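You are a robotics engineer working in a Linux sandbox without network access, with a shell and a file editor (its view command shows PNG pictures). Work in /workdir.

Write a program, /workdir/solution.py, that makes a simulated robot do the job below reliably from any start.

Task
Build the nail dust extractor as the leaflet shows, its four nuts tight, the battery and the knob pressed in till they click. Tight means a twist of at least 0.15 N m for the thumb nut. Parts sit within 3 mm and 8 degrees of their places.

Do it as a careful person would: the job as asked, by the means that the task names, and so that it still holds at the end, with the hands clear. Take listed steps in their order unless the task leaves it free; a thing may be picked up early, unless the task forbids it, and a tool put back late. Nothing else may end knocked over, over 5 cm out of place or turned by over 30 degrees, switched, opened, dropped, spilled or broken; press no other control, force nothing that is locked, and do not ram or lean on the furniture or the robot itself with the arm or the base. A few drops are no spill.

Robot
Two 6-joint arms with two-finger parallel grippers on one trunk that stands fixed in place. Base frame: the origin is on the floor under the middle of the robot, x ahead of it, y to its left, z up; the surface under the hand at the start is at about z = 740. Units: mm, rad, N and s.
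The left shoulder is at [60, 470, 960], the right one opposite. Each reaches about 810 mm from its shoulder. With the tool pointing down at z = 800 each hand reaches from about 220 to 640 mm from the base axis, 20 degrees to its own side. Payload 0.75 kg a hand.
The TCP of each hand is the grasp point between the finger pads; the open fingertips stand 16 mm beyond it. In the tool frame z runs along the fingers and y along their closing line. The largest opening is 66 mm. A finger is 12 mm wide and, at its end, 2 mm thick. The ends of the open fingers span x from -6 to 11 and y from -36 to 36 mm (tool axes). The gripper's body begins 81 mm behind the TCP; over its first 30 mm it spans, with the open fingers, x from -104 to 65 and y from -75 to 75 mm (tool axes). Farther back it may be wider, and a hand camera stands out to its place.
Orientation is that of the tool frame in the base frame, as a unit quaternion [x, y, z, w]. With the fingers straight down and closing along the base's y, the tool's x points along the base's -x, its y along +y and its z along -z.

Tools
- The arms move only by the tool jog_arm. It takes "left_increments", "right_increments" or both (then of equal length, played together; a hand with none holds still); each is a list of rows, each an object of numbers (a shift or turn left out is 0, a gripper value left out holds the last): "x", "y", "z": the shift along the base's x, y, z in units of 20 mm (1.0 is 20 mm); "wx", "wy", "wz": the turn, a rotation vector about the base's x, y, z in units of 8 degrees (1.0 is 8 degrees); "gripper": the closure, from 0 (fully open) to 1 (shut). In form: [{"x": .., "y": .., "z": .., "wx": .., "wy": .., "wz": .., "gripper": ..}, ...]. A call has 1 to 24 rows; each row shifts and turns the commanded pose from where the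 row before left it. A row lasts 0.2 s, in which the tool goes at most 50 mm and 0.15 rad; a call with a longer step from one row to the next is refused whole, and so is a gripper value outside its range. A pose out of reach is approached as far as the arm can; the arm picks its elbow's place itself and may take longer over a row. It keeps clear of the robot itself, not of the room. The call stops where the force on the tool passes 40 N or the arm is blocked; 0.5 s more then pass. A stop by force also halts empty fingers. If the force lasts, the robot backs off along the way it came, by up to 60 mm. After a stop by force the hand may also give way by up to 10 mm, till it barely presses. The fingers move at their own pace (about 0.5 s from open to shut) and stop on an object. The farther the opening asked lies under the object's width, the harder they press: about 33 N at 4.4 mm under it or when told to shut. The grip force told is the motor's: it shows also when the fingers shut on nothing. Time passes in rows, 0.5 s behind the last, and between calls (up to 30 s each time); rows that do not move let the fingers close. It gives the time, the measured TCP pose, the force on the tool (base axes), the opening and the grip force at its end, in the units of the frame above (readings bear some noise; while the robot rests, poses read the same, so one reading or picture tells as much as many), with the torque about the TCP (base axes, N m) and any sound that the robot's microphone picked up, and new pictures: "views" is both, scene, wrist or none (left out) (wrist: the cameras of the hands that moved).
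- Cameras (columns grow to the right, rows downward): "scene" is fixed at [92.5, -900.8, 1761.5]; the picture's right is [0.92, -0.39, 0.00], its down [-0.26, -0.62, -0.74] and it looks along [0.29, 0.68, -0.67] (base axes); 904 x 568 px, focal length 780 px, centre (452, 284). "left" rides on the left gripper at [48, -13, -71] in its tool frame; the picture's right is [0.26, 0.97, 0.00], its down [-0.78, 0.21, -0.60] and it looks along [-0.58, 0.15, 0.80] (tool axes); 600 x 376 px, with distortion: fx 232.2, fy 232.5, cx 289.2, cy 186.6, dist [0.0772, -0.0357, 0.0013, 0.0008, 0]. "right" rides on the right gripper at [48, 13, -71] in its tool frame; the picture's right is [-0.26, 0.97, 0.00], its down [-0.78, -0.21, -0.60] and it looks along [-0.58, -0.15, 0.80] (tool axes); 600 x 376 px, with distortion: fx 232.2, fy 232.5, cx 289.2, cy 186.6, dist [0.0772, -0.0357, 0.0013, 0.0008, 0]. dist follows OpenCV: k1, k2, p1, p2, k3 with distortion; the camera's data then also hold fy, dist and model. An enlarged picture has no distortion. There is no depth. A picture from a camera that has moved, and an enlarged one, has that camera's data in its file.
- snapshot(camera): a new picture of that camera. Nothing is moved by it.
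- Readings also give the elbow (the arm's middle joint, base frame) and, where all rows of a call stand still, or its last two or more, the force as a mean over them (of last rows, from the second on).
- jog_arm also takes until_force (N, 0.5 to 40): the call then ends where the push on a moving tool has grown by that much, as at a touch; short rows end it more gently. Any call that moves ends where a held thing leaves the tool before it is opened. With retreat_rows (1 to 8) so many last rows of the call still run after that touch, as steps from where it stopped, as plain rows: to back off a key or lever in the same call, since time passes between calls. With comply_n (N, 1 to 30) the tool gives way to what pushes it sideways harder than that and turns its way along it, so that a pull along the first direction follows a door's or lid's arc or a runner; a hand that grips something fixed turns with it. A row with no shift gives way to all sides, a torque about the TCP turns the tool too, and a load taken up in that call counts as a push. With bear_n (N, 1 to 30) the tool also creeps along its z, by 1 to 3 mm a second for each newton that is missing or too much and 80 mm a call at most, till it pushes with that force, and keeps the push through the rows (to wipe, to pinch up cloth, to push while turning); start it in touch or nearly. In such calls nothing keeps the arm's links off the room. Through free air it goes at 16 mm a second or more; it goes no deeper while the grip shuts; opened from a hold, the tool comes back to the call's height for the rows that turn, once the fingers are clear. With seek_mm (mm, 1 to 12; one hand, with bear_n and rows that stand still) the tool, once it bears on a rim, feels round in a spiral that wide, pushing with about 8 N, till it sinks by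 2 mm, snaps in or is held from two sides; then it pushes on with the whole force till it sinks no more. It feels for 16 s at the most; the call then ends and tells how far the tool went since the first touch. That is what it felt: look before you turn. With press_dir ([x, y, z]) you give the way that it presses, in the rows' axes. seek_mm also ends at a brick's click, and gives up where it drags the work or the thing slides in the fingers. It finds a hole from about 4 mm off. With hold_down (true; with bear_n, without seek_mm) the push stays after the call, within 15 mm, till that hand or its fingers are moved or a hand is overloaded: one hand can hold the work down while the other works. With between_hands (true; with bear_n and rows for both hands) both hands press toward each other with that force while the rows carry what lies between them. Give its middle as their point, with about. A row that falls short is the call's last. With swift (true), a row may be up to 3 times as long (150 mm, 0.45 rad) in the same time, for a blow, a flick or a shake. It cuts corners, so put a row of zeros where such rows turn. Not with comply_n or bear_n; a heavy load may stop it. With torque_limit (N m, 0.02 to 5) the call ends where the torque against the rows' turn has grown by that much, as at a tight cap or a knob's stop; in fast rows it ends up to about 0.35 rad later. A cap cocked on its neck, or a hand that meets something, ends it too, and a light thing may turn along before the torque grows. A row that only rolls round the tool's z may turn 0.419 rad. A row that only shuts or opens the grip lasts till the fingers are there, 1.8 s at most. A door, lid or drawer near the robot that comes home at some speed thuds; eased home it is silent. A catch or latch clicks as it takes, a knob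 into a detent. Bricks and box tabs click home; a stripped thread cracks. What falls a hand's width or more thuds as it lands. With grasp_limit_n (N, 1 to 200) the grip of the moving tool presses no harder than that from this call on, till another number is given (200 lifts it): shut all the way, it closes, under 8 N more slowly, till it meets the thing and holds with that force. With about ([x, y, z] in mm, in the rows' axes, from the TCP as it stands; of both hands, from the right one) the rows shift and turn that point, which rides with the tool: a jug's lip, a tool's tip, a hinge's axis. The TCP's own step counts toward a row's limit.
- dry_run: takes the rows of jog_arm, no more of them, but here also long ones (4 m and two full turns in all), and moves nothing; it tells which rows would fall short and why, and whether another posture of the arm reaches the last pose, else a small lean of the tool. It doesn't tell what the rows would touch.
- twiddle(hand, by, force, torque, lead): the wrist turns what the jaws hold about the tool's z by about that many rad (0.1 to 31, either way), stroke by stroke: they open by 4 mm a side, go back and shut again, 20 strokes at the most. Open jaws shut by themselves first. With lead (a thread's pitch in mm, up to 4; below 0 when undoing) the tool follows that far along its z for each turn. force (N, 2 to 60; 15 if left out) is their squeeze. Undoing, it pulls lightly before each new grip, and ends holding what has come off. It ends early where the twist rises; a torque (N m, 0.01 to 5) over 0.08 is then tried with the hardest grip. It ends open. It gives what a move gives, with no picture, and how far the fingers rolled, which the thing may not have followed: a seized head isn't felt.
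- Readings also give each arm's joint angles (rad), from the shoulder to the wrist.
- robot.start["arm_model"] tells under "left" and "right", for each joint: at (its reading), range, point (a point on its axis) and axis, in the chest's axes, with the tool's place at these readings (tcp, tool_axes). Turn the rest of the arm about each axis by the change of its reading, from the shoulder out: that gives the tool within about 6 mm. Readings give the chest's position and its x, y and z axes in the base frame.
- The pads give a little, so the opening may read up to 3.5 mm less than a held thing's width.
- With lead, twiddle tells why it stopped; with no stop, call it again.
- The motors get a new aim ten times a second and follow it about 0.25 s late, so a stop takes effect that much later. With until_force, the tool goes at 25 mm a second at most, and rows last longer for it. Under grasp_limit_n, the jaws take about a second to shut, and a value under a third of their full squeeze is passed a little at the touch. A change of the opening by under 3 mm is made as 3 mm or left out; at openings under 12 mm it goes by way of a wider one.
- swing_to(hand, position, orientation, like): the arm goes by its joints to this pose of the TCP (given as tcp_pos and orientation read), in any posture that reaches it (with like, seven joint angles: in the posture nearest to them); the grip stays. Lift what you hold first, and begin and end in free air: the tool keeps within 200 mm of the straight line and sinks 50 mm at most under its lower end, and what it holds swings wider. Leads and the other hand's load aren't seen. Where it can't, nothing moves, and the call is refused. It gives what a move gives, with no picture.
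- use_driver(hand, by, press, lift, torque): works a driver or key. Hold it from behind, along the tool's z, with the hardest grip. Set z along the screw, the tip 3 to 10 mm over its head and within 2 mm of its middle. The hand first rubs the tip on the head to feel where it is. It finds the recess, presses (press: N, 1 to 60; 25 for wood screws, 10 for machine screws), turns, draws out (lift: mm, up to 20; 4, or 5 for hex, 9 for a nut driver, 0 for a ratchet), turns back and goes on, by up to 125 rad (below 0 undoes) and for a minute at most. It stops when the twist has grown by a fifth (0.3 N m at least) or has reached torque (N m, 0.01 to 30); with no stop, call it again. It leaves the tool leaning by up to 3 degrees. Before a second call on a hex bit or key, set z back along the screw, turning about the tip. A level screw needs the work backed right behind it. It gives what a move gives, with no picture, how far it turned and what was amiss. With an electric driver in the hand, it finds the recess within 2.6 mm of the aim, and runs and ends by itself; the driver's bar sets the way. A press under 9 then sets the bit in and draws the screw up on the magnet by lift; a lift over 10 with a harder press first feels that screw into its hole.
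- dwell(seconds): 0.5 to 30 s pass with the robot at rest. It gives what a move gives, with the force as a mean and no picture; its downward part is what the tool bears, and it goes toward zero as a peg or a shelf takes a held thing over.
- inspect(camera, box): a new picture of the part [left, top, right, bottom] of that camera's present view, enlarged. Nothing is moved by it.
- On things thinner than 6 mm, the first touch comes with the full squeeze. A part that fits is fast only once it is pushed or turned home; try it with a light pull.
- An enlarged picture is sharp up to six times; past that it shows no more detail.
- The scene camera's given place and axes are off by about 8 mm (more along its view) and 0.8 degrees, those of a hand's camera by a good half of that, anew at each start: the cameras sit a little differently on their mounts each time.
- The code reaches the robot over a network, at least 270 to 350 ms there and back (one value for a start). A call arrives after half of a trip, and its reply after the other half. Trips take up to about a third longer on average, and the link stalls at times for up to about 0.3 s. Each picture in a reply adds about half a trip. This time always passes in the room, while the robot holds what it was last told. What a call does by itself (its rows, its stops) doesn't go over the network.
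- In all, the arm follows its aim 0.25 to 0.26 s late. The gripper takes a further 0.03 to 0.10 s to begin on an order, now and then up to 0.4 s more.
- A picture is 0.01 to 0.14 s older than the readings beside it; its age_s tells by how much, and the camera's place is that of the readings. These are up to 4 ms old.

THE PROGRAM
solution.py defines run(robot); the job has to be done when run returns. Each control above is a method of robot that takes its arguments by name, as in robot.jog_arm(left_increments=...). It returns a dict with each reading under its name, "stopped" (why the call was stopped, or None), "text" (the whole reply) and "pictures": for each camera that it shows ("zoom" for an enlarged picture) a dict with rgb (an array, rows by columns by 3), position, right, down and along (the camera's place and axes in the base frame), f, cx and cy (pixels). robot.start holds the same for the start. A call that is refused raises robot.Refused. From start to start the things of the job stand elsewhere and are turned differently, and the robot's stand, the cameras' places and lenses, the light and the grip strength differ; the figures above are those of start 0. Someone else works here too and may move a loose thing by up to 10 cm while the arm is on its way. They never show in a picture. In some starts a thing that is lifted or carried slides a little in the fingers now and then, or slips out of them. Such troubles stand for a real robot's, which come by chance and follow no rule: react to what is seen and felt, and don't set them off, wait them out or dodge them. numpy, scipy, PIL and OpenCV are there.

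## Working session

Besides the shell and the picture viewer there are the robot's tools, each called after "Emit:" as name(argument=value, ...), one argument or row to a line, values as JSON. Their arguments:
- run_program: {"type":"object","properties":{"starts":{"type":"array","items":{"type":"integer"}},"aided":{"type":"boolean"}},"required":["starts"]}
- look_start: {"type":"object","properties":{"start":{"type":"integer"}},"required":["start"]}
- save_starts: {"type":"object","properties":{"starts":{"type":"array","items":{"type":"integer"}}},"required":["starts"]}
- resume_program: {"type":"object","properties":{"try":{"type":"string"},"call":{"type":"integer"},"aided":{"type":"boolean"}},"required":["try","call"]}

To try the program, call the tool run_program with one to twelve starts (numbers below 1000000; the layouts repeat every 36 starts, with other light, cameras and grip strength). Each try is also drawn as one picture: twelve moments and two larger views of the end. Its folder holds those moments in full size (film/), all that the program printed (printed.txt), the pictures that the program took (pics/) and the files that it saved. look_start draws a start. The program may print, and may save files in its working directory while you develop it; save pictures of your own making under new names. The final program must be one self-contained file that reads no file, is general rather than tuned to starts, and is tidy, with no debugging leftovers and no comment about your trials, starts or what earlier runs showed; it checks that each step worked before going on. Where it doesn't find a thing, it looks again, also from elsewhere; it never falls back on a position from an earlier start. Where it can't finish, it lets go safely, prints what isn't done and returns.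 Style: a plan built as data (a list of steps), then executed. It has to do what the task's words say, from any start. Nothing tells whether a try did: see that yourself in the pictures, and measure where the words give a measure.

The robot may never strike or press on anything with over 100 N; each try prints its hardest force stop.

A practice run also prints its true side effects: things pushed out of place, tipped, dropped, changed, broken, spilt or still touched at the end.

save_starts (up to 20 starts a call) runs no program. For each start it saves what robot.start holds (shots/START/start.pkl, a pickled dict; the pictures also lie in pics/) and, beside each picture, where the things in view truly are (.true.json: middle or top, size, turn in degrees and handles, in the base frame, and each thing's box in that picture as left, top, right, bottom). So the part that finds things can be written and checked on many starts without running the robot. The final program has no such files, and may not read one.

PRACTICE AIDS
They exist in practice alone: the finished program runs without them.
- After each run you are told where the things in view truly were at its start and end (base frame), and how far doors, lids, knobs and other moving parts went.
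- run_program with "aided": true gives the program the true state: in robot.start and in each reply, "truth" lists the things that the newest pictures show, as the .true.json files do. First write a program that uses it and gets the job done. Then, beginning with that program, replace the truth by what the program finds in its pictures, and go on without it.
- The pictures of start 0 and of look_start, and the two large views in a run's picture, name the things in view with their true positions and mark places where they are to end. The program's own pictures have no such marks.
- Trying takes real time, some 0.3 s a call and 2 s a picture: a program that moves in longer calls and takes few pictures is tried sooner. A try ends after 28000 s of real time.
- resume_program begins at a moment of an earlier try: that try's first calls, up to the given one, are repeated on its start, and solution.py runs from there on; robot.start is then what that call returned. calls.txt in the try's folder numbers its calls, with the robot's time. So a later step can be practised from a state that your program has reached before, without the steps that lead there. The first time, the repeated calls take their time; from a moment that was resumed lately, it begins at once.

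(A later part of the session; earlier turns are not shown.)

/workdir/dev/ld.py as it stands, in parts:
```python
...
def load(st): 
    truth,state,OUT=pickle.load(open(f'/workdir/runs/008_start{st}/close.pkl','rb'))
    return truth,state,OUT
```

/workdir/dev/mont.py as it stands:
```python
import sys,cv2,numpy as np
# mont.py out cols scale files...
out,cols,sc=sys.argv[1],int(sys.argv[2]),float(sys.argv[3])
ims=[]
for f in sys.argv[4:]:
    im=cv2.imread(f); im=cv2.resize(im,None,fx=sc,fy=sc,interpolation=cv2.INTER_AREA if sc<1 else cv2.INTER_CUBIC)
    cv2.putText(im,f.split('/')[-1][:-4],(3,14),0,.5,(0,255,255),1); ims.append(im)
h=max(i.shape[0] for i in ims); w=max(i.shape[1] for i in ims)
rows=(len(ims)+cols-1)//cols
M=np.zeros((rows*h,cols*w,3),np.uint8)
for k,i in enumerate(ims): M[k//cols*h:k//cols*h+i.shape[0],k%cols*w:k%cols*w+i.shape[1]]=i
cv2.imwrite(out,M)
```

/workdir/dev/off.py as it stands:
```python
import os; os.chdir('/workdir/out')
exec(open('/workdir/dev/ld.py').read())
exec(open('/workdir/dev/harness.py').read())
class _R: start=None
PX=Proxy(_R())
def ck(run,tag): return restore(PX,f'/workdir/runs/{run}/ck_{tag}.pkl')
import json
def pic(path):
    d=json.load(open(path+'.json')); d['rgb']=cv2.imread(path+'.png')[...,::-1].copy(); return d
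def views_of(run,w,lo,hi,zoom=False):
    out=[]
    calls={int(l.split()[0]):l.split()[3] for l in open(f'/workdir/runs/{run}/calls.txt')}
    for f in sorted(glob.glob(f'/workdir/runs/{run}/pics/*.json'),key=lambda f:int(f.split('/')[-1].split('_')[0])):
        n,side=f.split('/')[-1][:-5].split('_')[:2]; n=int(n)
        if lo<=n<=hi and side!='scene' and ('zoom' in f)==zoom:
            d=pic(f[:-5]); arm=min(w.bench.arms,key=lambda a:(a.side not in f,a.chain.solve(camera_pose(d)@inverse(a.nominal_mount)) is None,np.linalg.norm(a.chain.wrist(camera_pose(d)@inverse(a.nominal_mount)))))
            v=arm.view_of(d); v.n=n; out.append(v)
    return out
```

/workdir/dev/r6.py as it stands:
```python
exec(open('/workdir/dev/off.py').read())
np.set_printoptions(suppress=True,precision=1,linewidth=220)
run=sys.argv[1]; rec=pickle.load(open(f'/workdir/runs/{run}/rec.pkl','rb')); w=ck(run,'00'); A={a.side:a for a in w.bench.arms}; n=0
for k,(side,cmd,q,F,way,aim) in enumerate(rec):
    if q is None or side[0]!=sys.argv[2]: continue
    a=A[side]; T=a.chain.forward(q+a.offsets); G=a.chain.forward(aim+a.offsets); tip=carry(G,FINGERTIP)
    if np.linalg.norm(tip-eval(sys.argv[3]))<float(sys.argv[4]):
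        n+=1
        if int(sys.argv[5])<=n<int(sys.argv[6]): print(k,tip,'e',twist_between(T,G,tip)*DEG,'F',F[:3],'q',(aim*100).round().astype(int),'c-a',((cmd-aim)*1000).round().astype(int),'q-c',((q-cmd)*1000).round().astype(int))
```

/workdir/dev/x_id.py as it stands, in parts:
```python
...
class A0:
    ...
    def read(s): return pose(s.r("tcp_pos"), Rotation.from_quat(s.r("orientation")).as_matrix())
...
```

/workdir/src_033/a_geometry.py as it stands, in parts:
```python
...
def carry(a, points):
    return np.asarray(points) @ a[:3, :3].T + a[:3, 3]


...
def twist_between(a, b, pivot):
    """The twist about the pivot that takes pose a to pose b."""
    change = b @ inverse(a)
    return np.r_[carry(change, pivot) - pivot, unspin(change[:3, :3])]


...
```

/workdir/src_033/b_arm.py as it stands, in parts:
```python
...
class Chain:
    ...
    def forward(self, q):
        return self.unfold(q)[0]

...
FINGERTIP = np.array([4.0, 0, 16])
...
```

```bash
cd /workdir && R=runs/033_start23; R2=runs/033_start22; python dev/mont.py out/m.png 3 0.8 $R/f_0544.jpg $R/f_0548.jpg $R/f_0559.jpg $R/f_0592.jpg $R2/f_1733.jpg $R2/f_1743.jpg; python dev/r6.py 033_start23 l "[447.7,306.7,752]" 12 0 40 | cut -c1-200 | tail -32; echo; python dev/r6.py 033_start22 l "[342,-76,760]" 60 0 60 | cut -c1-200 | tail -16;  echo; python dev/r6.py 033_start19 l "[386,-150,760]" 70 0 60 | cut -c1-200 | tail -12
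```

```text
273 [442.7 311.3 761.5] e [-1.6  0.3 -2.4 -0.1 -0.2 -0.1] F [-12.6   6.7   5.3] q [-40  97 111   2 168  11] c-a [  2  -4 -14  -7  -1   2] q-c [-1  8 -3  7 17 -2]
274 [442.7 311.3 759. ] e [-2.7  0.7 -4.6 -0.1 -0.1 -0.1] F [-14.8   5.9   8.7] q [-40  98 111   2 167  11] c-a [  2  -4 -14  -7  -1   1] q-c [-1  6 -8  7 23 -1]
275 [442.7 311.3 756.5] e [-2.9  0.7 -7.  -0.  -0.   0. ] F [-13.    5.7  11.2] q [-40  98 111   2 167  11] c-a [  2  -4 -14  -7  -1   1] q-c [-1  0 -6  8 24  1]
276 [442.7 311.3 754. ] e [-3.3  0.7 -9.5 -0.   0.1 -0.1] F [-3.5  2.2 16.8] q [-40  99 110   2 166  11] c-a [  2  -4 -14  -7  -1   1] q-c [-1 -5 -5  8 26 -1]
285 [439.9 307.1 757.7] e [-0.5  0.8 -0.5  0.1 -0.2  0. ] F [-4.3  2.5  4.7] q [ -56   44  218  123   34 -186] c-a [ -2   6 -14  -2  -3  -1] q-c [  3  -7  10 -18   2  21]
286 [439.9 307.1 754.7] e [-0.1  0.1  0.3 -0.1 -0.3 -0. ] F [-5.3  2.6  4.8] q [ -56   44  218  125   34 -188] c-a [ -2   7 -14  -5  -2   2] q-c [  2  -5  10 -17   3  20]
287 [439.9 307.1 752.7] e [-0.3 -0.3  0.3 -0.2 -0.3 -0.2] F [-4.   3.9  5.2] q [ -56   45  218  126   34 -190] c-a [ -2   7 -14  -5  -1   3] q-c [  3  -5   9 -20   5  21]
296 [442.7 311.4 760.1] e [-0.1 -0.  -1.4 -0.1 -0.6 -0.1] F [-8.8  3.9  5.4] q [-41  99 109   3 170  12] c-a [  2   0 -14  -3   4   0] q-c [-1  6  1  1 13  2]
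297 [442.7 311.4 757.6] e [-0.2 -0.  -3.7 -0.1 -0.6 -0.1] F [-1.7  0.9  7.5] q [-41  99 109   3 169  12] c-a [  2   0 -14  -3   4   0] q-c [-1  2  1  1 17  2]
298 [442.7 311.4 755.1] e [-0.3 -0.1 -6.1 -0.2 -0.4 -0.1] F [-6.6  1.7 11.9] q [-41 100 108   3 169  12] c-a [  2   0 -14  -3   4   0] q-c [-1 -4  4  3 19  1]
299 [442.7 311.4 761.2] e [-0.3 -0.1 -0.2 -0.1 -0.4 -0.1] F [-13.6   5.5   6. ] q [-41  99 109   3 170  12] c-a [  2   0 -14  -3   4   0] q-c [-1  7  2  1  8  1]
306 [447.8 306.4 760.4] e [ 0.2  0.4 -0.3  0.3 -0.2 -0.1] F [ 2.8 -0.2  4.2] q [-36  52 185 -11  69  76] c-a [ -2   1   2 -10  -8   9] q-c [ 4 -1 -4  2 12 -3]
307 [447.8 306.4 756.4] e [-0.4  0.5 -3.9  0.4 -0.  -0.1] F [-4.   2.1 12.7] q [-36  53 185 -11  68  76] c-a [-2  1  2 -9 -9  8] q-c [  5 -10  -3   0  17  -1]
308 [447.8 306.4 753.4] e [-2.7  1.3 -6.4  0.5  0.6 -0.1] F [-4.3  2.6 19.2] q [-36  54 185 -11  67  77] c-a [ -2   6   2  -8 -12   9] q-c [  4 -21  -3   2  16  -5]
314 [447.7 307.2 760.4] e [ 0.  -0.3 -0.2  0.2 -0.5  0. ] F [1.5 0.3 3.6] q [ -42   54  181   10   78 -154] c-a [ 2  0  2  0 -3  0] q-c [  2   2  -7 -11  11  13]
315 [447.7 307.2 756.4] e [-1.1  0.1 -3.7  0.4 -0.1  0.2] F [-1.1 -0.6 11.1] q [ -42   55  181   10   77 -154] c-a [ 2  0  2 -1 -4  0] q-c [  3  -7  -6 -11  12  17]
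316 [447.7 307.2 753.4] e [-3.3  1.  -6.2  0.6  0.5  0.2] F [ 0.9 -1.7 20. ] q [ -42   56  181   10   76 -154] c-a [ 2  5  2 -2 -5  0] q-c [  2 -18  -6  -7   9  16]
322 [447.9 306.6 760.4] e [ 0.1 -1.2 -0.5  0.1 -0.  -0.2] F [ 1.9 -0.8  5. ] q [-38  51 187  -4  67  17] c-a [  1  -1   2 -10  -8  12] q-c [  2  -1   0   7   8 -10]
323 [447.9 306.6 756.4] e [-0.3 -0.8 -2.8  0.1  0.1 -0.2] F [-2.1  1.7 10.3] q [-38  52 187  -4  66  17] c-a [  1   0   2 -14 -10  16] q-c [  1  -8   0  12  14 -15]
324 [447.9 306.6 753.4] e [-1.1 -0.1 -5.7  0.4  0.2  0. ] F [-6.7  3.8 15.9] q [-38  53 187  -4  65  17] c-a [  1   3   2 -17 -13  20] q-c [  3 -18  -1   9  20  -9]
330 [447.4 306.4 760.4] e [ 0.2 -0.7  0.3  0.4  0.1 -0.2] F [-0.6  0.   9.2] q [-35  54 181 -15  77 158] c-a [  2   1   2 -14 -13  11] q-c [ 3 -3  4  5  7 -3]
331 [447.4 306.4 756.4] e [-0.9 -0.5 -3.5  0.4  0.4 -0.2] F [-4.4  2.4 12.8] q [-35  55 181 -15  76 159] c-a [  2   1   2 -16 -14  14] q-c [  3 -12   4   9  11  -8]
332 [447.4 306.4 753.4] e [-3.3  0.6 -6.2  0.6  0.9 -0.3] F [-2.6  1.3 17.4] q [-35  56 181 -15  76 159] c-a [  2   5   2 -19 -16  18] q-c [  2 -22   2  12  10 -15]
338 [448.2 306.8 760.6] e [ 0.3 -0.6  0.4  0.3 -0.1 -0.1] F [ 0.8 -0.9  4.1] q [-41  52 185   6  69 -72] c-a [  2   1   2  -3 -14   5] q-c [ 2 -1  0 -6 11  2]
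339 [448.2 306.8 756.6] e [ 1.  -0.8  1.8  0.2 -0.3 -0.1] F [-1.8  0.   3.9] q [-41  53 185   6  68 -72] c-a [  2   1   2  -5 -14   8] q-c [ 2  2  1 -3 11 -1]
340 [448.2 306.8 753.6] e [-1.   0.   0.3  0.5  0.3  0.4] F [ 2.4 -1.7  4.4] q [-41  54 185   6  68 -72] c-a [  2  -2   2  -6 -15  10] q-c [ 2  0  2 -3  3  6]
341 [448.2 306.8 751.6] e [-0.5 -0.4 -0.5  0.4  0.2  0.4] F [-0.3 -0.5  3.2] q [-41  54 185   6  67 -72] c-a [  2  -2   2  -7 -13   8] q-c [ 2 -2  2 -1  5  8]

681 [334.6 -80.6 793.2] e [-0.3  2.1 -0.4  0.2 -0.7  0.3] F [-1.4  1.8 -6.6] q [-109  102   74   -7  119   -5] c-a [ -2 -71 -14 -12   1  14] q-c [  6  87 -19  -4  18  -2]
1162 [343.5 -77.5 792.6] e [-4.8 -2.1 12.7 -1.3 -0.7 -0.8] F [-10.3  16.5   3.4] q [-105   94   92  -15  102   28] c-a [ -2  -9 -14  -2  -1   3] q-c [ 10  52 -30   4  28 -11]
1163 [340.7 -78.5 780.7] e [-8.5  0.9  1.1 -0.2 -0.1 -0.9] F [ 3.7 -3.  14.7] q [-106   95   93  -15   98   28] c-a [-2 -9  2  1 -1  3] q-c [ 13  36 -52   2  28 -11]
1167 [335.1 -57.9 793.1] e [-3.2 -2.6 12.4  1.  -0.4 -0.5] F [ 0.8 -0.8  3.2] q [-103   77  128  -20   74 -280] c-a [-2 -7  2 -2 -1 -3] q-c [ 14  21  23 -29 -48  29]
1168 [334.8 -57.7 781.4] e [-3.  -1.9 12.7  1.  -0.5 -0.5] F [ 1.9 -2.5  3.8] q [-103   79  128  -21   72 -279] c-a [-2 -7  2 -2 -1  3] q-c [ 13  25  15 -30 -43  22]
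1169 [334.8 -57.7 767.4] e [ 0.5 -0.3  2.   1.6 -0.8  0.3] F [ 2.  -2.   3.2] q [-103   81  128  -21   69 -279] c-a [ -2 -27   2 -19  19  18] q-c [ 12  23  22 -33 -51  31]
1170 [334.8 -57.7 762.4] e [ 0.6 -1.8  2.5  1.2 -1.   0.1] F [-1.8  5.1  3.3] q [-103   82  129  -21   68 -279] c-a [ -2 -29   2 -18  20  15] q-c [ 12  25  22 -31 -44  28]
1171 [334.8 -57.7 758.4] e [ 1.1 -0.8 -0.2  1.4 -1.   0.2] F [-3.6  4.4  5.1] q [-103   83  129  -22   67 -279] c-a [ -2 -31   2 -19  17  15] q-c [ 12  22  22 -35 -40  33]
1172 [334.8 -57.7 755.4] e [ 0.2  0.8 -1.8  1.8 -0.6  0.1] F [-3.6  5.6  5.4] q [-103   84  129  -22   67 -278] c-a [ -2 -30   2 -18  13  14] q-c [ 10  19  23 -33 -45  31]
1173 [334.8 -57.7 753.4] e [-0.1  1.4 -3.2  1.9 -0.5  0.1] F [-4.   5.5  7. ] q [-103   84  129  -22   66 -278] c-a [ -2 -30   1 -16  15  11] q-c [ 10  17  22 -35 -45  33]
1174 [334.8 -57.7 753.4] e [-0.3  1.6 -3.   2.  -0.4  0.1] F [-1.3 -0.1  5.1] q [-103   84  129  -22   66 -278] c-a [ -2 -30   1 -12  18   7] q-c [ 10  18  23 -38 -52  38]
1175 [334.8 -57.7 753.4] e [-0.5  1.6 -2.7  2.  -0.3  0.2] F [ 2.6 -3.4  5.9] q [-103   84  129  -22   66 -278] c-a [ -2 -30   1  -9  22   4] q-c [ 10  18  23 -37 -58  40]
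1176 [334.8 -57.7 753.4] e [-0.2  1.3 -2.3  1.7  0.   0.5] F [-5.1  6.1  4. ] q [-103   84  129  -22   66 -278] c-a [ -2 -30   1  -7  27  -1] q-c [  8  19  23 -31 -61  43]
1177 [334.8 -57.7 753.4] e [-0.2  1.4 -2.3  1.7 -0.1  0.6] F [-3.   2.3  5.4] q [-103   84  129  -22   66 -278] c-a [ -2 -30   1  -4  30  -9] q-c [  9  20  21 -37 -61  55]
1178 [334.8 -57.7 753.4] e [-0.   1.1 -2.3  1.5 -0.2  0.5] F [-3.7  2.5  4.8] q [-103   84  129  -22   66 -278] c-a [ -2 -30   1  -1  34 -18] q-c [  8  20  20 -37 -62  60]
1179 [334.8 -57.7 796. ] e [-1.4 -4.9  3.7  0.5 -1.  -1.1] F [-0.8  2.3 -7.1] q [-103   76  128  -20   75 -280] c-a [ -2 -74 -14   3  36 -24] q-c [ 13  69  40 -29 -55  31]

485 [ 373.3 -105.8  766.8] e [-0.7  0.   1.3  0.5  1.2 -0.2] F [ 1.8 -2.3  2.6] q [-107  110   71   -3   97   -4] c-a [ -2 -16   2  19 -18 -13] q-c [ -3   0  38   3 -23  -3]
486 [ 373.3 -105.8  763.8] e [-0.8  0.2 -1.4  0.5  1.3 -0.2] F [-2.1  3.4  3.8] q [-107  111   71   -3   96   -4] c-a [ -2 -17   2  17 -16 -11] q-c [ -3  -4  39   6 -23  -6]
487 [ 373.3 -105.8  761.8] e [0.8 0.1 0.2 0.3 1.  0.1] F [ 0.1 -1.9  3.1] q [-107  111   71   -3   96   -4] c-a [ -2 -17   2  15 -15  -8] q-c [ -4   0  37   3 -20  -3]
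488 [ 373.3 -105.8  801.8] e [-0.8  2.2 -4.   0.9  1.5  0.3] F [-0.9  0.1 -5.6] q [-107  105   68   -3  104   -4] c-a [ -2 -64 -14  14 -13  -4] q-c [ -4  41  51   4 -27  -1]
1162 [ 375.7 -111.3  795.3] e [ 6.3  5.9  7.  -0.  -0.   0.4] F [ 1.1 -2.4  3.1] q [-102   94   98  -25   70   39] c-a [-2 -9  2 -2 -1  3] q-c [-12  29 -17   5  -5 -11]
1163 [ 375.1 -111.5  783. ] e [5.1 6.7 3.1 0.2 0.3 0.3] F [ 2.  -3.1  6.3] q [-102   96   98  -26   68   40] c-a [-2 -9  2 -2 -1  3] q-c [-12  24 -19  12  -6 -17]
1164 [ 375.1 -111.5  769. ] e [-1.2  3.6 -9.3 -0.6  2.   0.1] F [-3.4  7.4 10. ] q [-102   99   98  -26   65   41] c-a [ -2 -18   2  52  19 -28] q-c [-11  10 -19   9  -8 -14]
1165 [ 375.1 -111.5  764. ] e [ 2.  -0.5  8.  -2.   1.5  0.3] F [ 1.5 -2.   2.6] q [-102  100   98  -27   65   41] c-a [ -2 -11   0  56  23 -32] q-c [-13  29 -16  11 -12 -11]
1166 [ 375.1 -111.5  760. ] e [ 2.5 -1.9  7.6 -2.4  1.  -0.3] F [-8.3 15.7  2.9] q [-102  100   98  -27   64   41] c-a [ -2 -18  -3  61  25 -38] q-c [-13  34 -14  12  -4 -23]
1167 [ 375.1 -111.5  757. ] e [ 1.3 -0.7  3.3 -2.2  1.4 -0.3] F [-9.  17.1  3.4] q [-102  101   98  -27   63   41] c-a [ -2 -24  -6  64  23 -36] q-c [-14  35 -16  17   2 -31]
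1168 [ 375.1 -111.5  755. ] e [ 0.6  0.1  1.4 -2.2  1.8  0.1] F [-9.8 15.8  4. ] q [-102  101   98  -27   63   41] c-a [ -2 -24  -9  66  20 -33] q-c [-14  34 -18  18   8 -28]
1169 [ 375.1 -111.5  795. ] e [-0.7  0.1  0.2 -1.7  2.4  0. ] F [-0.1  0.8 -5.2] q [-102   94   98  -25   70   39] c-a [ -2 -69 -14  70  22 -39] q-c [-14  73   1  10 -13 -12]
```

View /workdir/out/m.png

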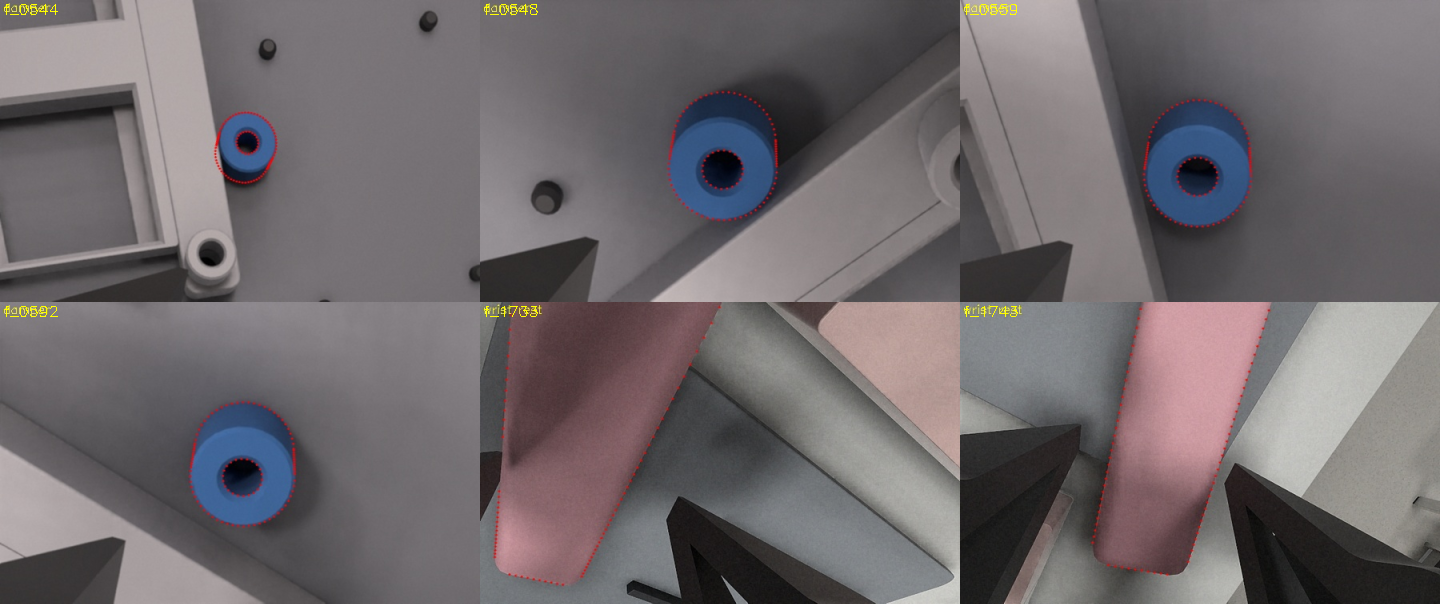

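```bash
cd /workdir && cat > dev/r7.py <<'EOF'
exec(open('/workdir/dev/off.py').read())
np.set_printoptions(suppress=True,precision=0,linewidth=220)
for run in sys.argv[1:]:
    rec=pickle.load(open(f'/workdir/runs/{run}/rec.pkl','rb')); w=ck(run,'00'); A={a.side:a for a in w.bench.arms}
    for s in A:
        a=A[s]; out=[]; last=None
        for k,(side,cmd,q,F,way,aim) in enumerate(rec):
            if side!=s: continue
            if last is not None and np.abs(aim-last).max()>0.25:
                T=a.chain.forward(q+a.offsets); G=a.chain.forward(aim+a.offsets); tip=carry(G,FINGERTIP)
                C=a.chain.forward(cmd); Q=a.chain.forward(q); L=a.chain.forward(aim+ (cmd-aim)*0)
                out.append((k,*twist_between(T,G,tip)[:3],aim[2]))
            last=aim
        o=np.array(out); print(run,s,len(o))
        for part in np.array_split(o,8): print('   ',part[0,0],'mean',part[:,1:4].mean(0),'sd',part[:,1:4].std(0),'max',np.linalg.norm(part[:,1:4],axis=1).max().round())
EOF
python dev/r7.py 033_start22 033_start19 033_start9
```

```text
033_start22 left 372
    2.0 mean [-1. -0.  0.] sd [1. 1. 1.] max 4.0
    99.0 mean [-0.  0. -0.] sd [1. 1. 2.] max 5.0
    447.0 mean [-0.  1.  0.] sd [1. 1. 2.] max 5.0
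    642.0 mean [0. 0. 1.] sd [1. 1. 3.] max 9.0
    742.0 mean [1. 0. 1.] sd [1. 1. 1.] max 5.0
    802.0 mean [0. 1. 0.] sd [2. 1. 3.] max 10.0
    891.0 mean [0. 1. 0.] sd [2. 1. 3.] max 10.0
    993.0 mean [-1.  1.  3.] sd [2. 2. 6.] max 15.0
033_start22 right 78
    12.0 mean [ 0.  0. -1.] sd [1. 1. 0.] max 3.0
    23.0 mean [ 1.  0. -1.] sd [1. 1. 1.] max 3.0
    41.0 mean [ 0.  0. -3.] sd [1. 1. 4.] max 16.0
    68.0 mean [ 0. -0. -1.] sd [1. 1. 1.] max 3.0
    93.0 mean [ 1. -0. -1.] sd [1. 1. 1.] max 3.0
    463.0 mean [ 0. -0. -4.] sd [2. 2. 5.] max 21.0
    508.0 mean [ 1. -0. -1.] sd [1. 0. 2.] max 4.0
    1062.0 mean [ 1.  1. -2.] sd [1. 1. 1.] max 4.0
033_start19 left 397
    2.0 mean [-0. -1. -1.] sd [1. 1. 1.] max 3.0
    100.0 mean [ 1. -0.  1.] sd [1. 1. 1.] max 5.0
    382.0 mean [ 1. -1.  1.] sd [2. 1. 2.] max 7.0
    632.0 mean [ 0. -1.  1.] sd [2. 1. 2.] max 7.0
    738.0 mean [-0. -1.  1.] sd [1. 1. 2.] max 5.0
    812.0 mean [-0.  0. -0.] sd [1. 1. 1.] max 6.0
    900.0 mean [-0.  0.  0.] sd [1. 1. 2.] max 5.0
    992.0 mean [1. 2. 2.] sd [3. 3. 3.] max 11.0
033_start19 right 90
    14.0 mean [-0.  0. -0.] sd [1. 1. 1.] max 3.0
    27.0 mean [-1.  0. -1.] sd [1. 1. 2.] max 6.0
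    55.0 mean [-1.  1. -1.] sd [1. 1. 1.] max 3.0
    78.0 mean [-1.  1. -1.] sd [1. 1. 1.] max 4.0
    104.0 mean [-1.  0. -1.] sd [1. 1. 1.] max 3.0
    464.0 mean [-0.  0.  1.] sd [1. 1. 1.] max 4.0
    1049.0 mean [-0.  1.  1.] sd [1. 1. 1.] max 3.0
    1160.0 mean [1. 1. 2.] sd [1. 1. 1.] max 5.0
033_start9 left 352
    2.0 mean [-0.  0.  0.] sd [1. 1. 2.] max 9.0
    96.0 mean [ 1. -1.  0.] sd [2. 1. 1.] max 4.0
    556.0 mean [ 0. -0.  1.] sd [1. 1. 2.] max 4.0
    619.0 mean [-0.  1.  1.] sd [1. 1. 2.] max 5.0
    718.0 mean [-0.  1.  1.] sd [2. 2. 2.] max 9.0
    827.0 mean [-0. -0. -0.] sd [1. 1. 1.] max 3.0
    886.0 mean [-0.  0.  1.] sd [1. 1. 3.] max 10.0
    986.0 mean [-1.  0.  4.] sd [2. 1. 5.] max 15.0
033_start9 right 80
    12.0 mean [ 0.  0. -1.] sd [1. 1. 1.] max 3.0
    23.0 mean [ 1.  0. -2.] sd [1. 1. 1.] max 4.0
    40.0 mean [ 1.  0. -1.] sd [1. 1. 1.] max 3.0
    65.0 mean [-1.  1. -2.] sd [1. 1. 1.] max 4.0
    81.0 mean [-0.  1. -3.] sd [1. 1. 1.] max 5.0
    404.0 mean [ 1.  0. -2.] sd [1. 1. 1.] max 4.0
    506.0 mean [ 1. -0. -3.] sd [1. 1. 1.] max 6.0
    1039.0 mean [ 0. -0. -3.] sd [1. 1. 1.] max 6.0
```

```bash
cd /workdir && cat > dev/r8.py <<'EOF'
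exec(open('/workdir/dev/off.py').read())
np.set_printoptions(suppress=True,precision=0,linewidth=220)
rows=[]
for run in sys.argv[1:]:
    rec=pickle.load(open(f'/workdir/runs/{run}/rec.pkl','rb')); w=ck(run,'00'); A={a.side:a for a in w.bench.arms}
    for s in A:
        a=A[s]; last=None
        for k,(side,cmd,q,F,way,aim) in enumerate(rec):
            if side!=s: continue
            if last is not None and np.abs(aim-last).max()>0.25:
                T=a.chain.forward(q+a.offsets); G=a.chain.forward(aim+a.offsets); tip=carry(G,FINGERTIP)
                e=twist_between(T,G,tip)[:3]
                rows.append((np.linalg.norm(e),aim[2],way[1],way[2]))
                if np.linalg.norm(e)>9: print(run[4:],s[0],k,'e',e,'q',aim*100,'way',way,'c-a',(cmd-aim)*1000,'q-a',(q-aim)*1000,'dq',(aim-last)*100)
            last=aim
r=np.array(rows)
for lo,hi in((0.4,0.7),(0.7,0.9),(0.9,1.2),(1.2,1.6),(1.6,3)):
    m=(r[:,1]>=lo)&(r[:,1]<hi); print(lo,hi,m.sum(),np.percentile(r[m,0],[50,90,99]))
EOF
python dev/r8.py 033_start22 033_start19 033_start9 033_start3 033_start12| cut -c1-230
```

```text
start22 l 805 e [-5.  1.  8.] q [-71.  24. 223.  -8.  74.   7.] way [ 1.  1.  1. -0. -1. -0.] c-a [ 2.  0.  2. -1. -1. -0.] q-a [ 10.  45. -33.  -2.  12.   0.] dq [ 12. -39. 140. -13. -86. 115.]
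start22 l 815 e [-6.  1.  8.] q [-71.  49. 152.  -9. 122.   3.] way [ 1.  1. -1. -1.  1. -1.] c-a [  2.  -5. -14.  -2.   1.  -3.] q-a [  7.  34. -29.   0.   7.  -8.] dq [  0.  25. -71.  -1.  48.  -3.]
start22 l 914 e [-4. -1.  9.] q [ -83.   61.   86.    5.  159. -109.] way [-1.  1. -1.  1.  1.  1.] c-a [ -2.  -7. -14.   2.   1.   3.] q-a [ 14.  11.  11. -21. -18.  -3.] dq [-13.  22. -78.  13.  51.  31.]
start22 l 915 e [-4. -0.  9.] q [-15. -31. 203.  -8. 141. -16.] way [ 1. -1.  1. -1. -1.  1.] c-a [  2. -29.   2.  -2.  -1.   3.] q-a [  4.  30.   4.  -0. -17.  -9.] dq [ 68. -92. 116. -13. -18.  93.]
start22 l 945 e [-3. -1. 10.] q [ -85.   68.  122.   -8.  122. -140.] way [-1.  1. -1. -1. -1. -1.] c-a [ -2.  -7. -14.  -2.  -1.  -3.] q-a [ 14.  18.   3. -23. -17.   9.] dq [ -70.   99.  -80.   -0.  -19. -124.]
start22 l 1034 e [-3. -0. 12.] q [ -83.   61.   86.    5.  159. -109.] way [ 1. -1. -1.  1.  1.  1.] c-a [  2. -51. -14.   2.   1.   3.] q-a [ 13.  12.  17. -20. -24.  -5.] dq [  2.  -3. -35.  13.  33.  32.]
start22 l 1035 e [-2.  0. 13.] q [-15. -31. 203.  -8. 141. -16.] way [ 1. -1.  1. -1. -1.  1.] c-a [  2. -29.   2.  -2.  -1.   3.] q-a [ -1.  29.  17.   1. -24. -11.] dq [ 68. -92. 116. -13. -18.  93.]
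start22 l 1063 e [-4. -1. 12.] q [-90.  85.  92.  -8. 127.   2.] way [-1.  1. -1. -1. -1.  1.] c-a [ -2.  -9. -14.  -2.  -1.   3.] q-a [  8.  42. -39.  -2.  19.  -6.] dq [ -75.  116. -110.    0.  -14.   18.]
start22 l 1085 e [-3. -1. 12.] q [-73.  43. 116.  -8. 138.   1.] way [ 1. -1.  1. -0.  1. -1.] c-a [  2. -48.   2.  -0.   1.  -3.] q-a [ 4. 24.  1.  2. -4. -8.] dq [ 18. -42.  23.   0.  12.  -1.]
start22 l 1086 e [-2. -1. 13.] q [-15. -31. 203.  -8. 141. -16.] way [ 1. -1.  1. -1.  1. -1.] c-a [  2. -29.   2.  -2.   1.  -3.] q-a [  7.  27.  19.  -3. -27.   2.] dq [ 57. -74.  87.  -0.   3. -17.]
start22 l 1111 e [-2. -1. 13.] q [-77.  89.  85.  -8. 104.   2.] way [-1.  1. -1. -1. -1.  1.] c-a [ -2.  -9. -14.  -2.  -1.   3.] q-a [  3.  38. -34.   2.  21. -15.] dq [ -62.  120. -117.   -0.  -37.   18.]
start22 l 1134 e [-4. -3. 13.] q [-73.  43. 116.  -8. 138.   1.] way [ 1. -1.  1. -0.  1. -1.] c-a [  2. -48.   2.  -0.   1.  -3.] q-a [ 8. 23.  5.  2. -7. -7.] dq [  4. -47.  29.   0.  38.  -1.]
start22 l 1136 e [-3. -1. 13.] q [-15. -31. 203.  -8. 141. -16.] way [ 1. -1.  1. -1.  1. -1.] c-a [  2. -29.   2.  -2.   1.  -3.] q-a [  8.  31.  16.  -3. -28.  -2.] dq [ 57. -74.  87.  -0.   3. -17.]
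start22 l 1162 e [-5. -2. 13.] q [-105.   94.   92.  -15.  102.   28.] way [-1.  1. -1. -1. -1.  1.] c-a [ -2.  -9. -14.  -2.  -1.   3.] q-a [  8.  42. -44.   2.  27.  -8.] dq [ -90.  125. -111.   -7.  -39.   43.]
start22 l 1165 e [-4. -2. 13.] q [-66.  46. 112. -16. 142.  59.] way [ 1. -1.  1. -1.  1.  1.] c-a [  2. -48.   2.  -2.   1.   3.] q-a [  4.  17.  13.  12. -19.  -6.] dq [ 40. -44.  21.  -2.  35.  31.]
start22 l 1167 e [-3. -3. 12.] q [-103.   77.  128.  -20.   74. -280.] way [-1.  1.  1. -1. -1. -1.] c-a [-2. -7.  2. -2. -1. -3.] q-a [ 12.  14.  25. -31. -49.  26.] dq [ -38.   31.   16.   -4.  -68. -338.]
start22 l 1180 e [-5. -3. 14.] q [ -44.   76.  107.  -42.  115. -196.] way [ 1.  1. -1.  1.  1. -1.] c-a [  2.  -8. -14.   2.   1.  -3.] q-a [ 15.  23.  12. -27. -35.  21.] dq [ 59.  -0. -21. -22.  40.  84.]
start22 r 57 e [ -2.   0. -16.] q [ 77.  80.  73.   4. 125.   2.] way [ 1. -1. -1.  1.  1. -1.] c-a [  2. -54. -14.   2.   1.  -3.] q-a [ -2. -22.  -5.   2.   3.   0.] dq [ 41.  -0.  -5.  23.   7. -55.]
start22 r 471 e [ -6.  -3. -19.] q [ 16. -31. 202.   3. 144.  24.] way [-1. -1.  1. -1.  1. -1.] c-a [ -2. -29.   2.  -2.   1.  -3.] q-a [-13.  21. -83.  26.  72. -23.] dq [ -15. -137.  125.  -42.   58. -177.]
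start19 l 1038 e [7. 6. 6.] q [ -84.   68.   78.    7.  127. -106.] way [ 1. -1.  1.  1. -1.  1.] c-a [  2. -52.   2.   2.  -1.   3.] q-a [-18.   2.  13.   9.  -9. -19.] dq [  2. -23.   7.  12. -22.  35.]
start19 l 1039 e [6. 7. 6.] q [-17. -31. 202.  -5. 140. -17.] way [ 1. -1.  1. -1.  1.  1.] c-a [  2. -29.   2.  -2.   1.   3.] q-a [-32. -19.  36.   0. -26. -35.] dq [ 67. -98. 125. -12.  14.  89.]
start19 l 1162 e [6. 6. 7.] q [-102.   94.   98.  -25.   70.   39.] way [-1.  1.  1. -1. -1.  1.] c-a [-2. -9.  2. -2. -1.  3.] q-a [-14.  20. -15.   3.  -6.  -8.] dq [ -85.  125. -105.  -20.  -70.   56.]
start19 l 1170 e [5. 6. 5.] q [-74.  46. 116.  -5. 120.   0.] way [ 1. -1.  1.  1.  1. -1.] c-a [  2. -48.   2.   2.   1.  -3.] q-a [-16.  -1.  21.   5. -26. -12.] dq [ 28. -48.  18.  20.  50. -39.]
start19 l 1172 e [6. 7. 6.] q [-109.   74.   75.   -5.  133.   -0.] way [-1.  1. -1.  1.  1. -1.] c-a [ -2.  -8. -14.   2.   1.  -3.] q-a [-15.  12.  -1.   4. -18. -15.] dq [-35.  28. -41.   0.  13.  -1.]
start19 l 1173 e [7. 7. 6.] q [-74.  42. 163. -91.  71. 139.] way [ 1. -1.  1. -1. -1.  1.] c-a [  2. -45.   2.  -2.  -1.   3.] q-a [-19.  11.   6. -14. -18.   9.] dq [ 35. -32.  88. -86. -61. 140.]
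start19 l 1174 e [6. 7. 5.] q [-17. -31. 202.  -5. 140. -17.] way [ 1. -1.  1.  1.  1. -1.] c-a [  2. -29.   2.   2.   1.  -3.] q-a [-32. -18.  31.   2. -23. -29.] dq [  58.  -73.   40.   85.   69. -156.]
start19 l 1205 e [6. 7. 6.] q [-94.  91.  85. -27. 112.  78.] way [-1.  1.  1. -1. -1.  1.] c-a [-2. -9.  2. -2. -1.  3.] q-a [-15.  16. -11.   0.  -9.  -9.] dq [ -77.  121. -118.  -21.  -29.   95.]
start19 l 1213 e [4. 8. 7.] q [-51.  81. 113. -39. 180. -49.] way [ 1.  1. -1.  0. -1.  1.] c-a [  2.  -8. -14.   0.  -1.   3.] q-a [-18.   7.   6.  -6. -25. -11.] dq [  42.  -10.   29.  -12.   67. -127.]
start19 l 1228 e [6. 6. 4.] q [ -22.   55.  122.  -56.  166. -101.] way [ 1. -1.  1. -1. -1. -1.] c-a [  2. -50.   2.  -2.  -1.  -3.] q-a [-19. -17.  38.   7. -31.   3.] dq [ 30. -26.  10. -17. -14. -51.]
start19 l 1229 e [6. 6. 5.] q [-79.   1. 162.   4. 137. -64.] way [-1. -1.  1.  1. -1.  1.] c-a [ -2. -38.   2.   2.  -1.   3.] q-a [-24.  -0.  17.   4. -18. -24.] dq [-58. -54.  40.  60. -29.  37.]
start19 l 1231 e [7. 6. 6.] q [-86.  55. 102.  13. 131. -63.] way [-1.  1. -1.  1. -1. -1.] c-a [ -2.  -7. -14.   2.  -1.  -2.] q-a [-18.   7.   8.   6.  -5. -24.] dq [ -6.  54. -47.   9. -19.  -0.]
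start19 l 1232 e [7. 7. 5.] q [-63.  53. 105. -23. 130.  64.] way [ 1. -1.  1. -1. -1.  1.] c-a [  2. -50.   2.  -2.  -1.   3.] q-a [-21.  -7.  28.   9. -28. -14.] dq [ 23.  -2.   3. -35.  -1. 127.]
start19 l 1245 e [6. 7. 5.] q [-17. -31. 202.  -5. 140. -17.] way [ 1. -1.  1.  1. -1. -1.] c-a [  2. -29.   2.   2.  -1.  -3.] q-a [-34. -17.  32.   4. -22. -27.] dq [ 46. -90. 136.  17. -21. -76.]
start9 l 764 e [-3.  3.  8.] q [-17. -31. 202.  -6. 139. -25.] way [ 1. -1.  1. -1. -1.  1.] c-a [  2. -29.   2.  -2.  -1.   3.] q-a [-13.  22.   9.   4. -22.  -7.] dq [ 72. -98. 127. -15. -30. 143.]
start9 l 801 e [-4.  3.  8.] q [-75.  38. 170.  -7. 105.  -7.] way [ 1. -1.  1. -1. -1.  1.] c-a [  2. -43.   2.  -2.  -1.   3.] q-a [ -2.  37. -30.   5.   8.   2.] dq [ 35. -39.  45.  -1.  -4.   7.]
start9 l 901 e [-3.  1.  9.] q [ -87.   51.  103.    7.  150. -119.] way [-1.  1. -1.  1.  1.  1.] c-a [ -2.  -7. -14.   2.   1.   3.] q-a [  9.  22.  -9. -12.  -3.  18.] dq [-13.  18. -71.  13.  48.  30.]
start9 l 902 e [-4.  2. 10.] q [-17. -31. 202.  -6. 139. -25.] way [ 1. -1.  1. -1. -1.  1.] c-a [  2. -29.   2.  -2.  -1.   3.] q-a [ -9.  27.   9.   8. -23.   6.] dq [ 70. -82.  99. -13. -11.  94.]
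start9 l 927 e [-3.  0. 10.] q [ -90.   61.  135.   -6.  115. -149.] way [-1.  1. -1. -1. -1. -1.] c-a [ -2.  -7. -14.  -2.  -1.  -3.] q-a [ 10.  29. -18. -13.   1.  25.] dq [ -73.   92.  -68.    0.  -24. -124.]
start9 l 1024 e [-3.  1. 12.] q [ -88.   50.  104.    7.  150. -119.] way [ 1. -1. -1.  1.  1.  1.] c-a [  2. -49. -14.   2.   1.   3.] q-a [  7.  22.   2. -12. -14.  18.] dq [  2.  -7. -29.  13.  31.  30.]
start9 l 1025 e [-4.  3. 12.] q [ -42.   67.   90.  -59.  144. -127.] way [ 1.  1. -1. -1. -1. -1.] c-a [  2.  -8. -14.  -2.  -1.  -3.] q-a [  1.  42. -32.  -9.   9.  22.] dq [ 46.  16. -14. -66.  -6.  -8.]
start9 l 1026 e [-4.  3. 12.] q [-17. -31. 202.  -6. 139. -25.] way [ 1. -1.  1.  1. -1.  1.] c-a [  2. -29.   2.   2.  -1.   3.] q-a [-13.  32.  14.   7. -30.  -1.] dq [ 25. -97. 112.  53.  -4. 102.]
start9 l 1059 e [-6.  2. 11.] q [-95.  83.  97.  -6. 132.  -7.] way [-1.  1. -1.  1. -1.  1.] c-a [ -2.  -9. -14.   2.  -1.   3.] q-a [  2.  41. -42.  11.   9.   7.] dq [ -78.  113. -106.   -0.   -8.   18.]
start9 l 1082 e [-3.  0. 11.] q [-77.  36. 127.  -6. 133.  -8.] way [ 1. -1.  1.  1.  1. -1.] c-a [  2. -46.   2.   2.   1.  -3.] q-a [ 1. 22.  1.  7. -9. 15.] dq [ 19. -47.  30.   0.   1.  -1.]
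start9 l 1083 e [-2.  1. 12.] q [-17. -31. 202.  -6. 139. -25.] way [ 1. -1.  1.  0.  1. -1.] c-a [  2. -29.   2.   1.   1.  -3.] q-a [ -9.  22.  21.   7. -31.   7.] dq [ 60. -67.  75.  -0.   7. -17.]
start9 l 1119 e [-4.  2. 11.] q [-81.  87.  86.  -6. 111.  -7.] way [-1.  1. -1.  0. -1.  1.] c-a [ -2.  -9. -14.   1.  -1.   3.] q-a [  1.  47. -55.   6.  22.  10.] dq [ -64.  118. -116.    0.  -28.   18.]
start9 l 1139 e [-3.  0. 12.] q [-77.  36. 127.  -6. 133.  -8.] way [ 1. -1.  1.  1.  1. -1.] c-a [  2. -46.   2.   2.   1.  -3.] q-a [  3.  21.   8.   4. -18.  14.] dq [  5. -53.  39.   0.  25.  -1.]
start9 l 1141 e [-3.  2. 13.] q [-17. -31. 202.  -6. 139. -25.] way [ 1. -1.  1.  0.  1. -1.] c-a [  2. -29.   2.   1.   1.  -3.] q-a [-12.  25.  21.   5. -35.   7.] dq [ 59. -67.  75.  -0.   7. -17.]
start9 l 1167 e [-4.  1. 13.] q [-110.  101.   77.   -0.  117.  -41.] way [-1.  1. -1.  1. -1. -1.] c-a [ -2. -10. -14.   2.  -1.  -3.] q-a [  6.  45. -45.   1.  10.  12.] dq [ -93.  131. -125.    6.  -22.  -16.]
start9 l 1176 e [-4.  4. 14.] q [-59.  82.  92. -18. 128.  89.] way [ 1.  1.  1. -1. -1.  1.] c-a [ 2. -9.  2. -2. -1.  3.] q-a [ -7.  45. -40.  15.   1.   8.] dq [ 52. -18.  16. -18.  11. 131.]
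start9 l 1203 e [-4.  0. 13.] q [-17. -31. 202.  -6. 139. -25.] way [ 1. -1.  1.  1. -1. -1.] c-a [  2. -29.   2.   2.  -1.  -3.] q-a [  1.  31.  16.  -1. -33.  21.] dq [  42. -110.  123.   11.   -4. -112.]
start3 l 996 e [-0. -0. 10.] q [-18. -31. 203.  -1. 139. -17.] way [ 1. -1.  1. -1. -1.  1.] c-a [  2. -29.   2.  -2.  -1.   3.] q-a [  2.  -1.  33.  -0. -42.  12.] dq [ 69. -88. 110.  -8.  -9.  39.]
start3 l 1130 e [ 0. -1. 11.] q [-112.  106.   70.   -9.  101.   23.] way [-1.  1. -1. -1. -1.  1.] c-a [ -2. -10. -14.  -2.  -1.   3.] q-a [  1.   6.  28.  -6. -37.  17.] dq [ -94.  137. -132.   -8.  -38.   40.]
start3 l 1139 e [-1. -2. 11.] q [-58.  89.  82. -34. 122. 109.] way [ 1.  1.  1. -1. -1.  1.] c-a [ 2. -9.  2. -2. -1.  3.] q-a [  5.  10.  20.  -8. -25.  24.] dq [ 54. -16.  12. -26.  20.  87.]
start3 l 1163 e [ 1. -3. 10.] q [-18. -31. 203.  -1. 139. -17.] way [ 1. -1.  1.  1.  1. -1.] c-a [  2. -29.   2.   2.   1.  -3.] q-a [  7.  -9.  41.   3. -48.  15.] dq [  40. -118.  135.   32.    3. -121.]
0.4 0.7 171 [2. 4. 6.]
0.7 0.9 489 [ 2.  4. 12.]
0.9 1.2 501 [ 2.  4. 13.]
1.2 1.6 617 [ 2.  4. 10.]
1.6 3 490 [ 2.  4. 13.]
```

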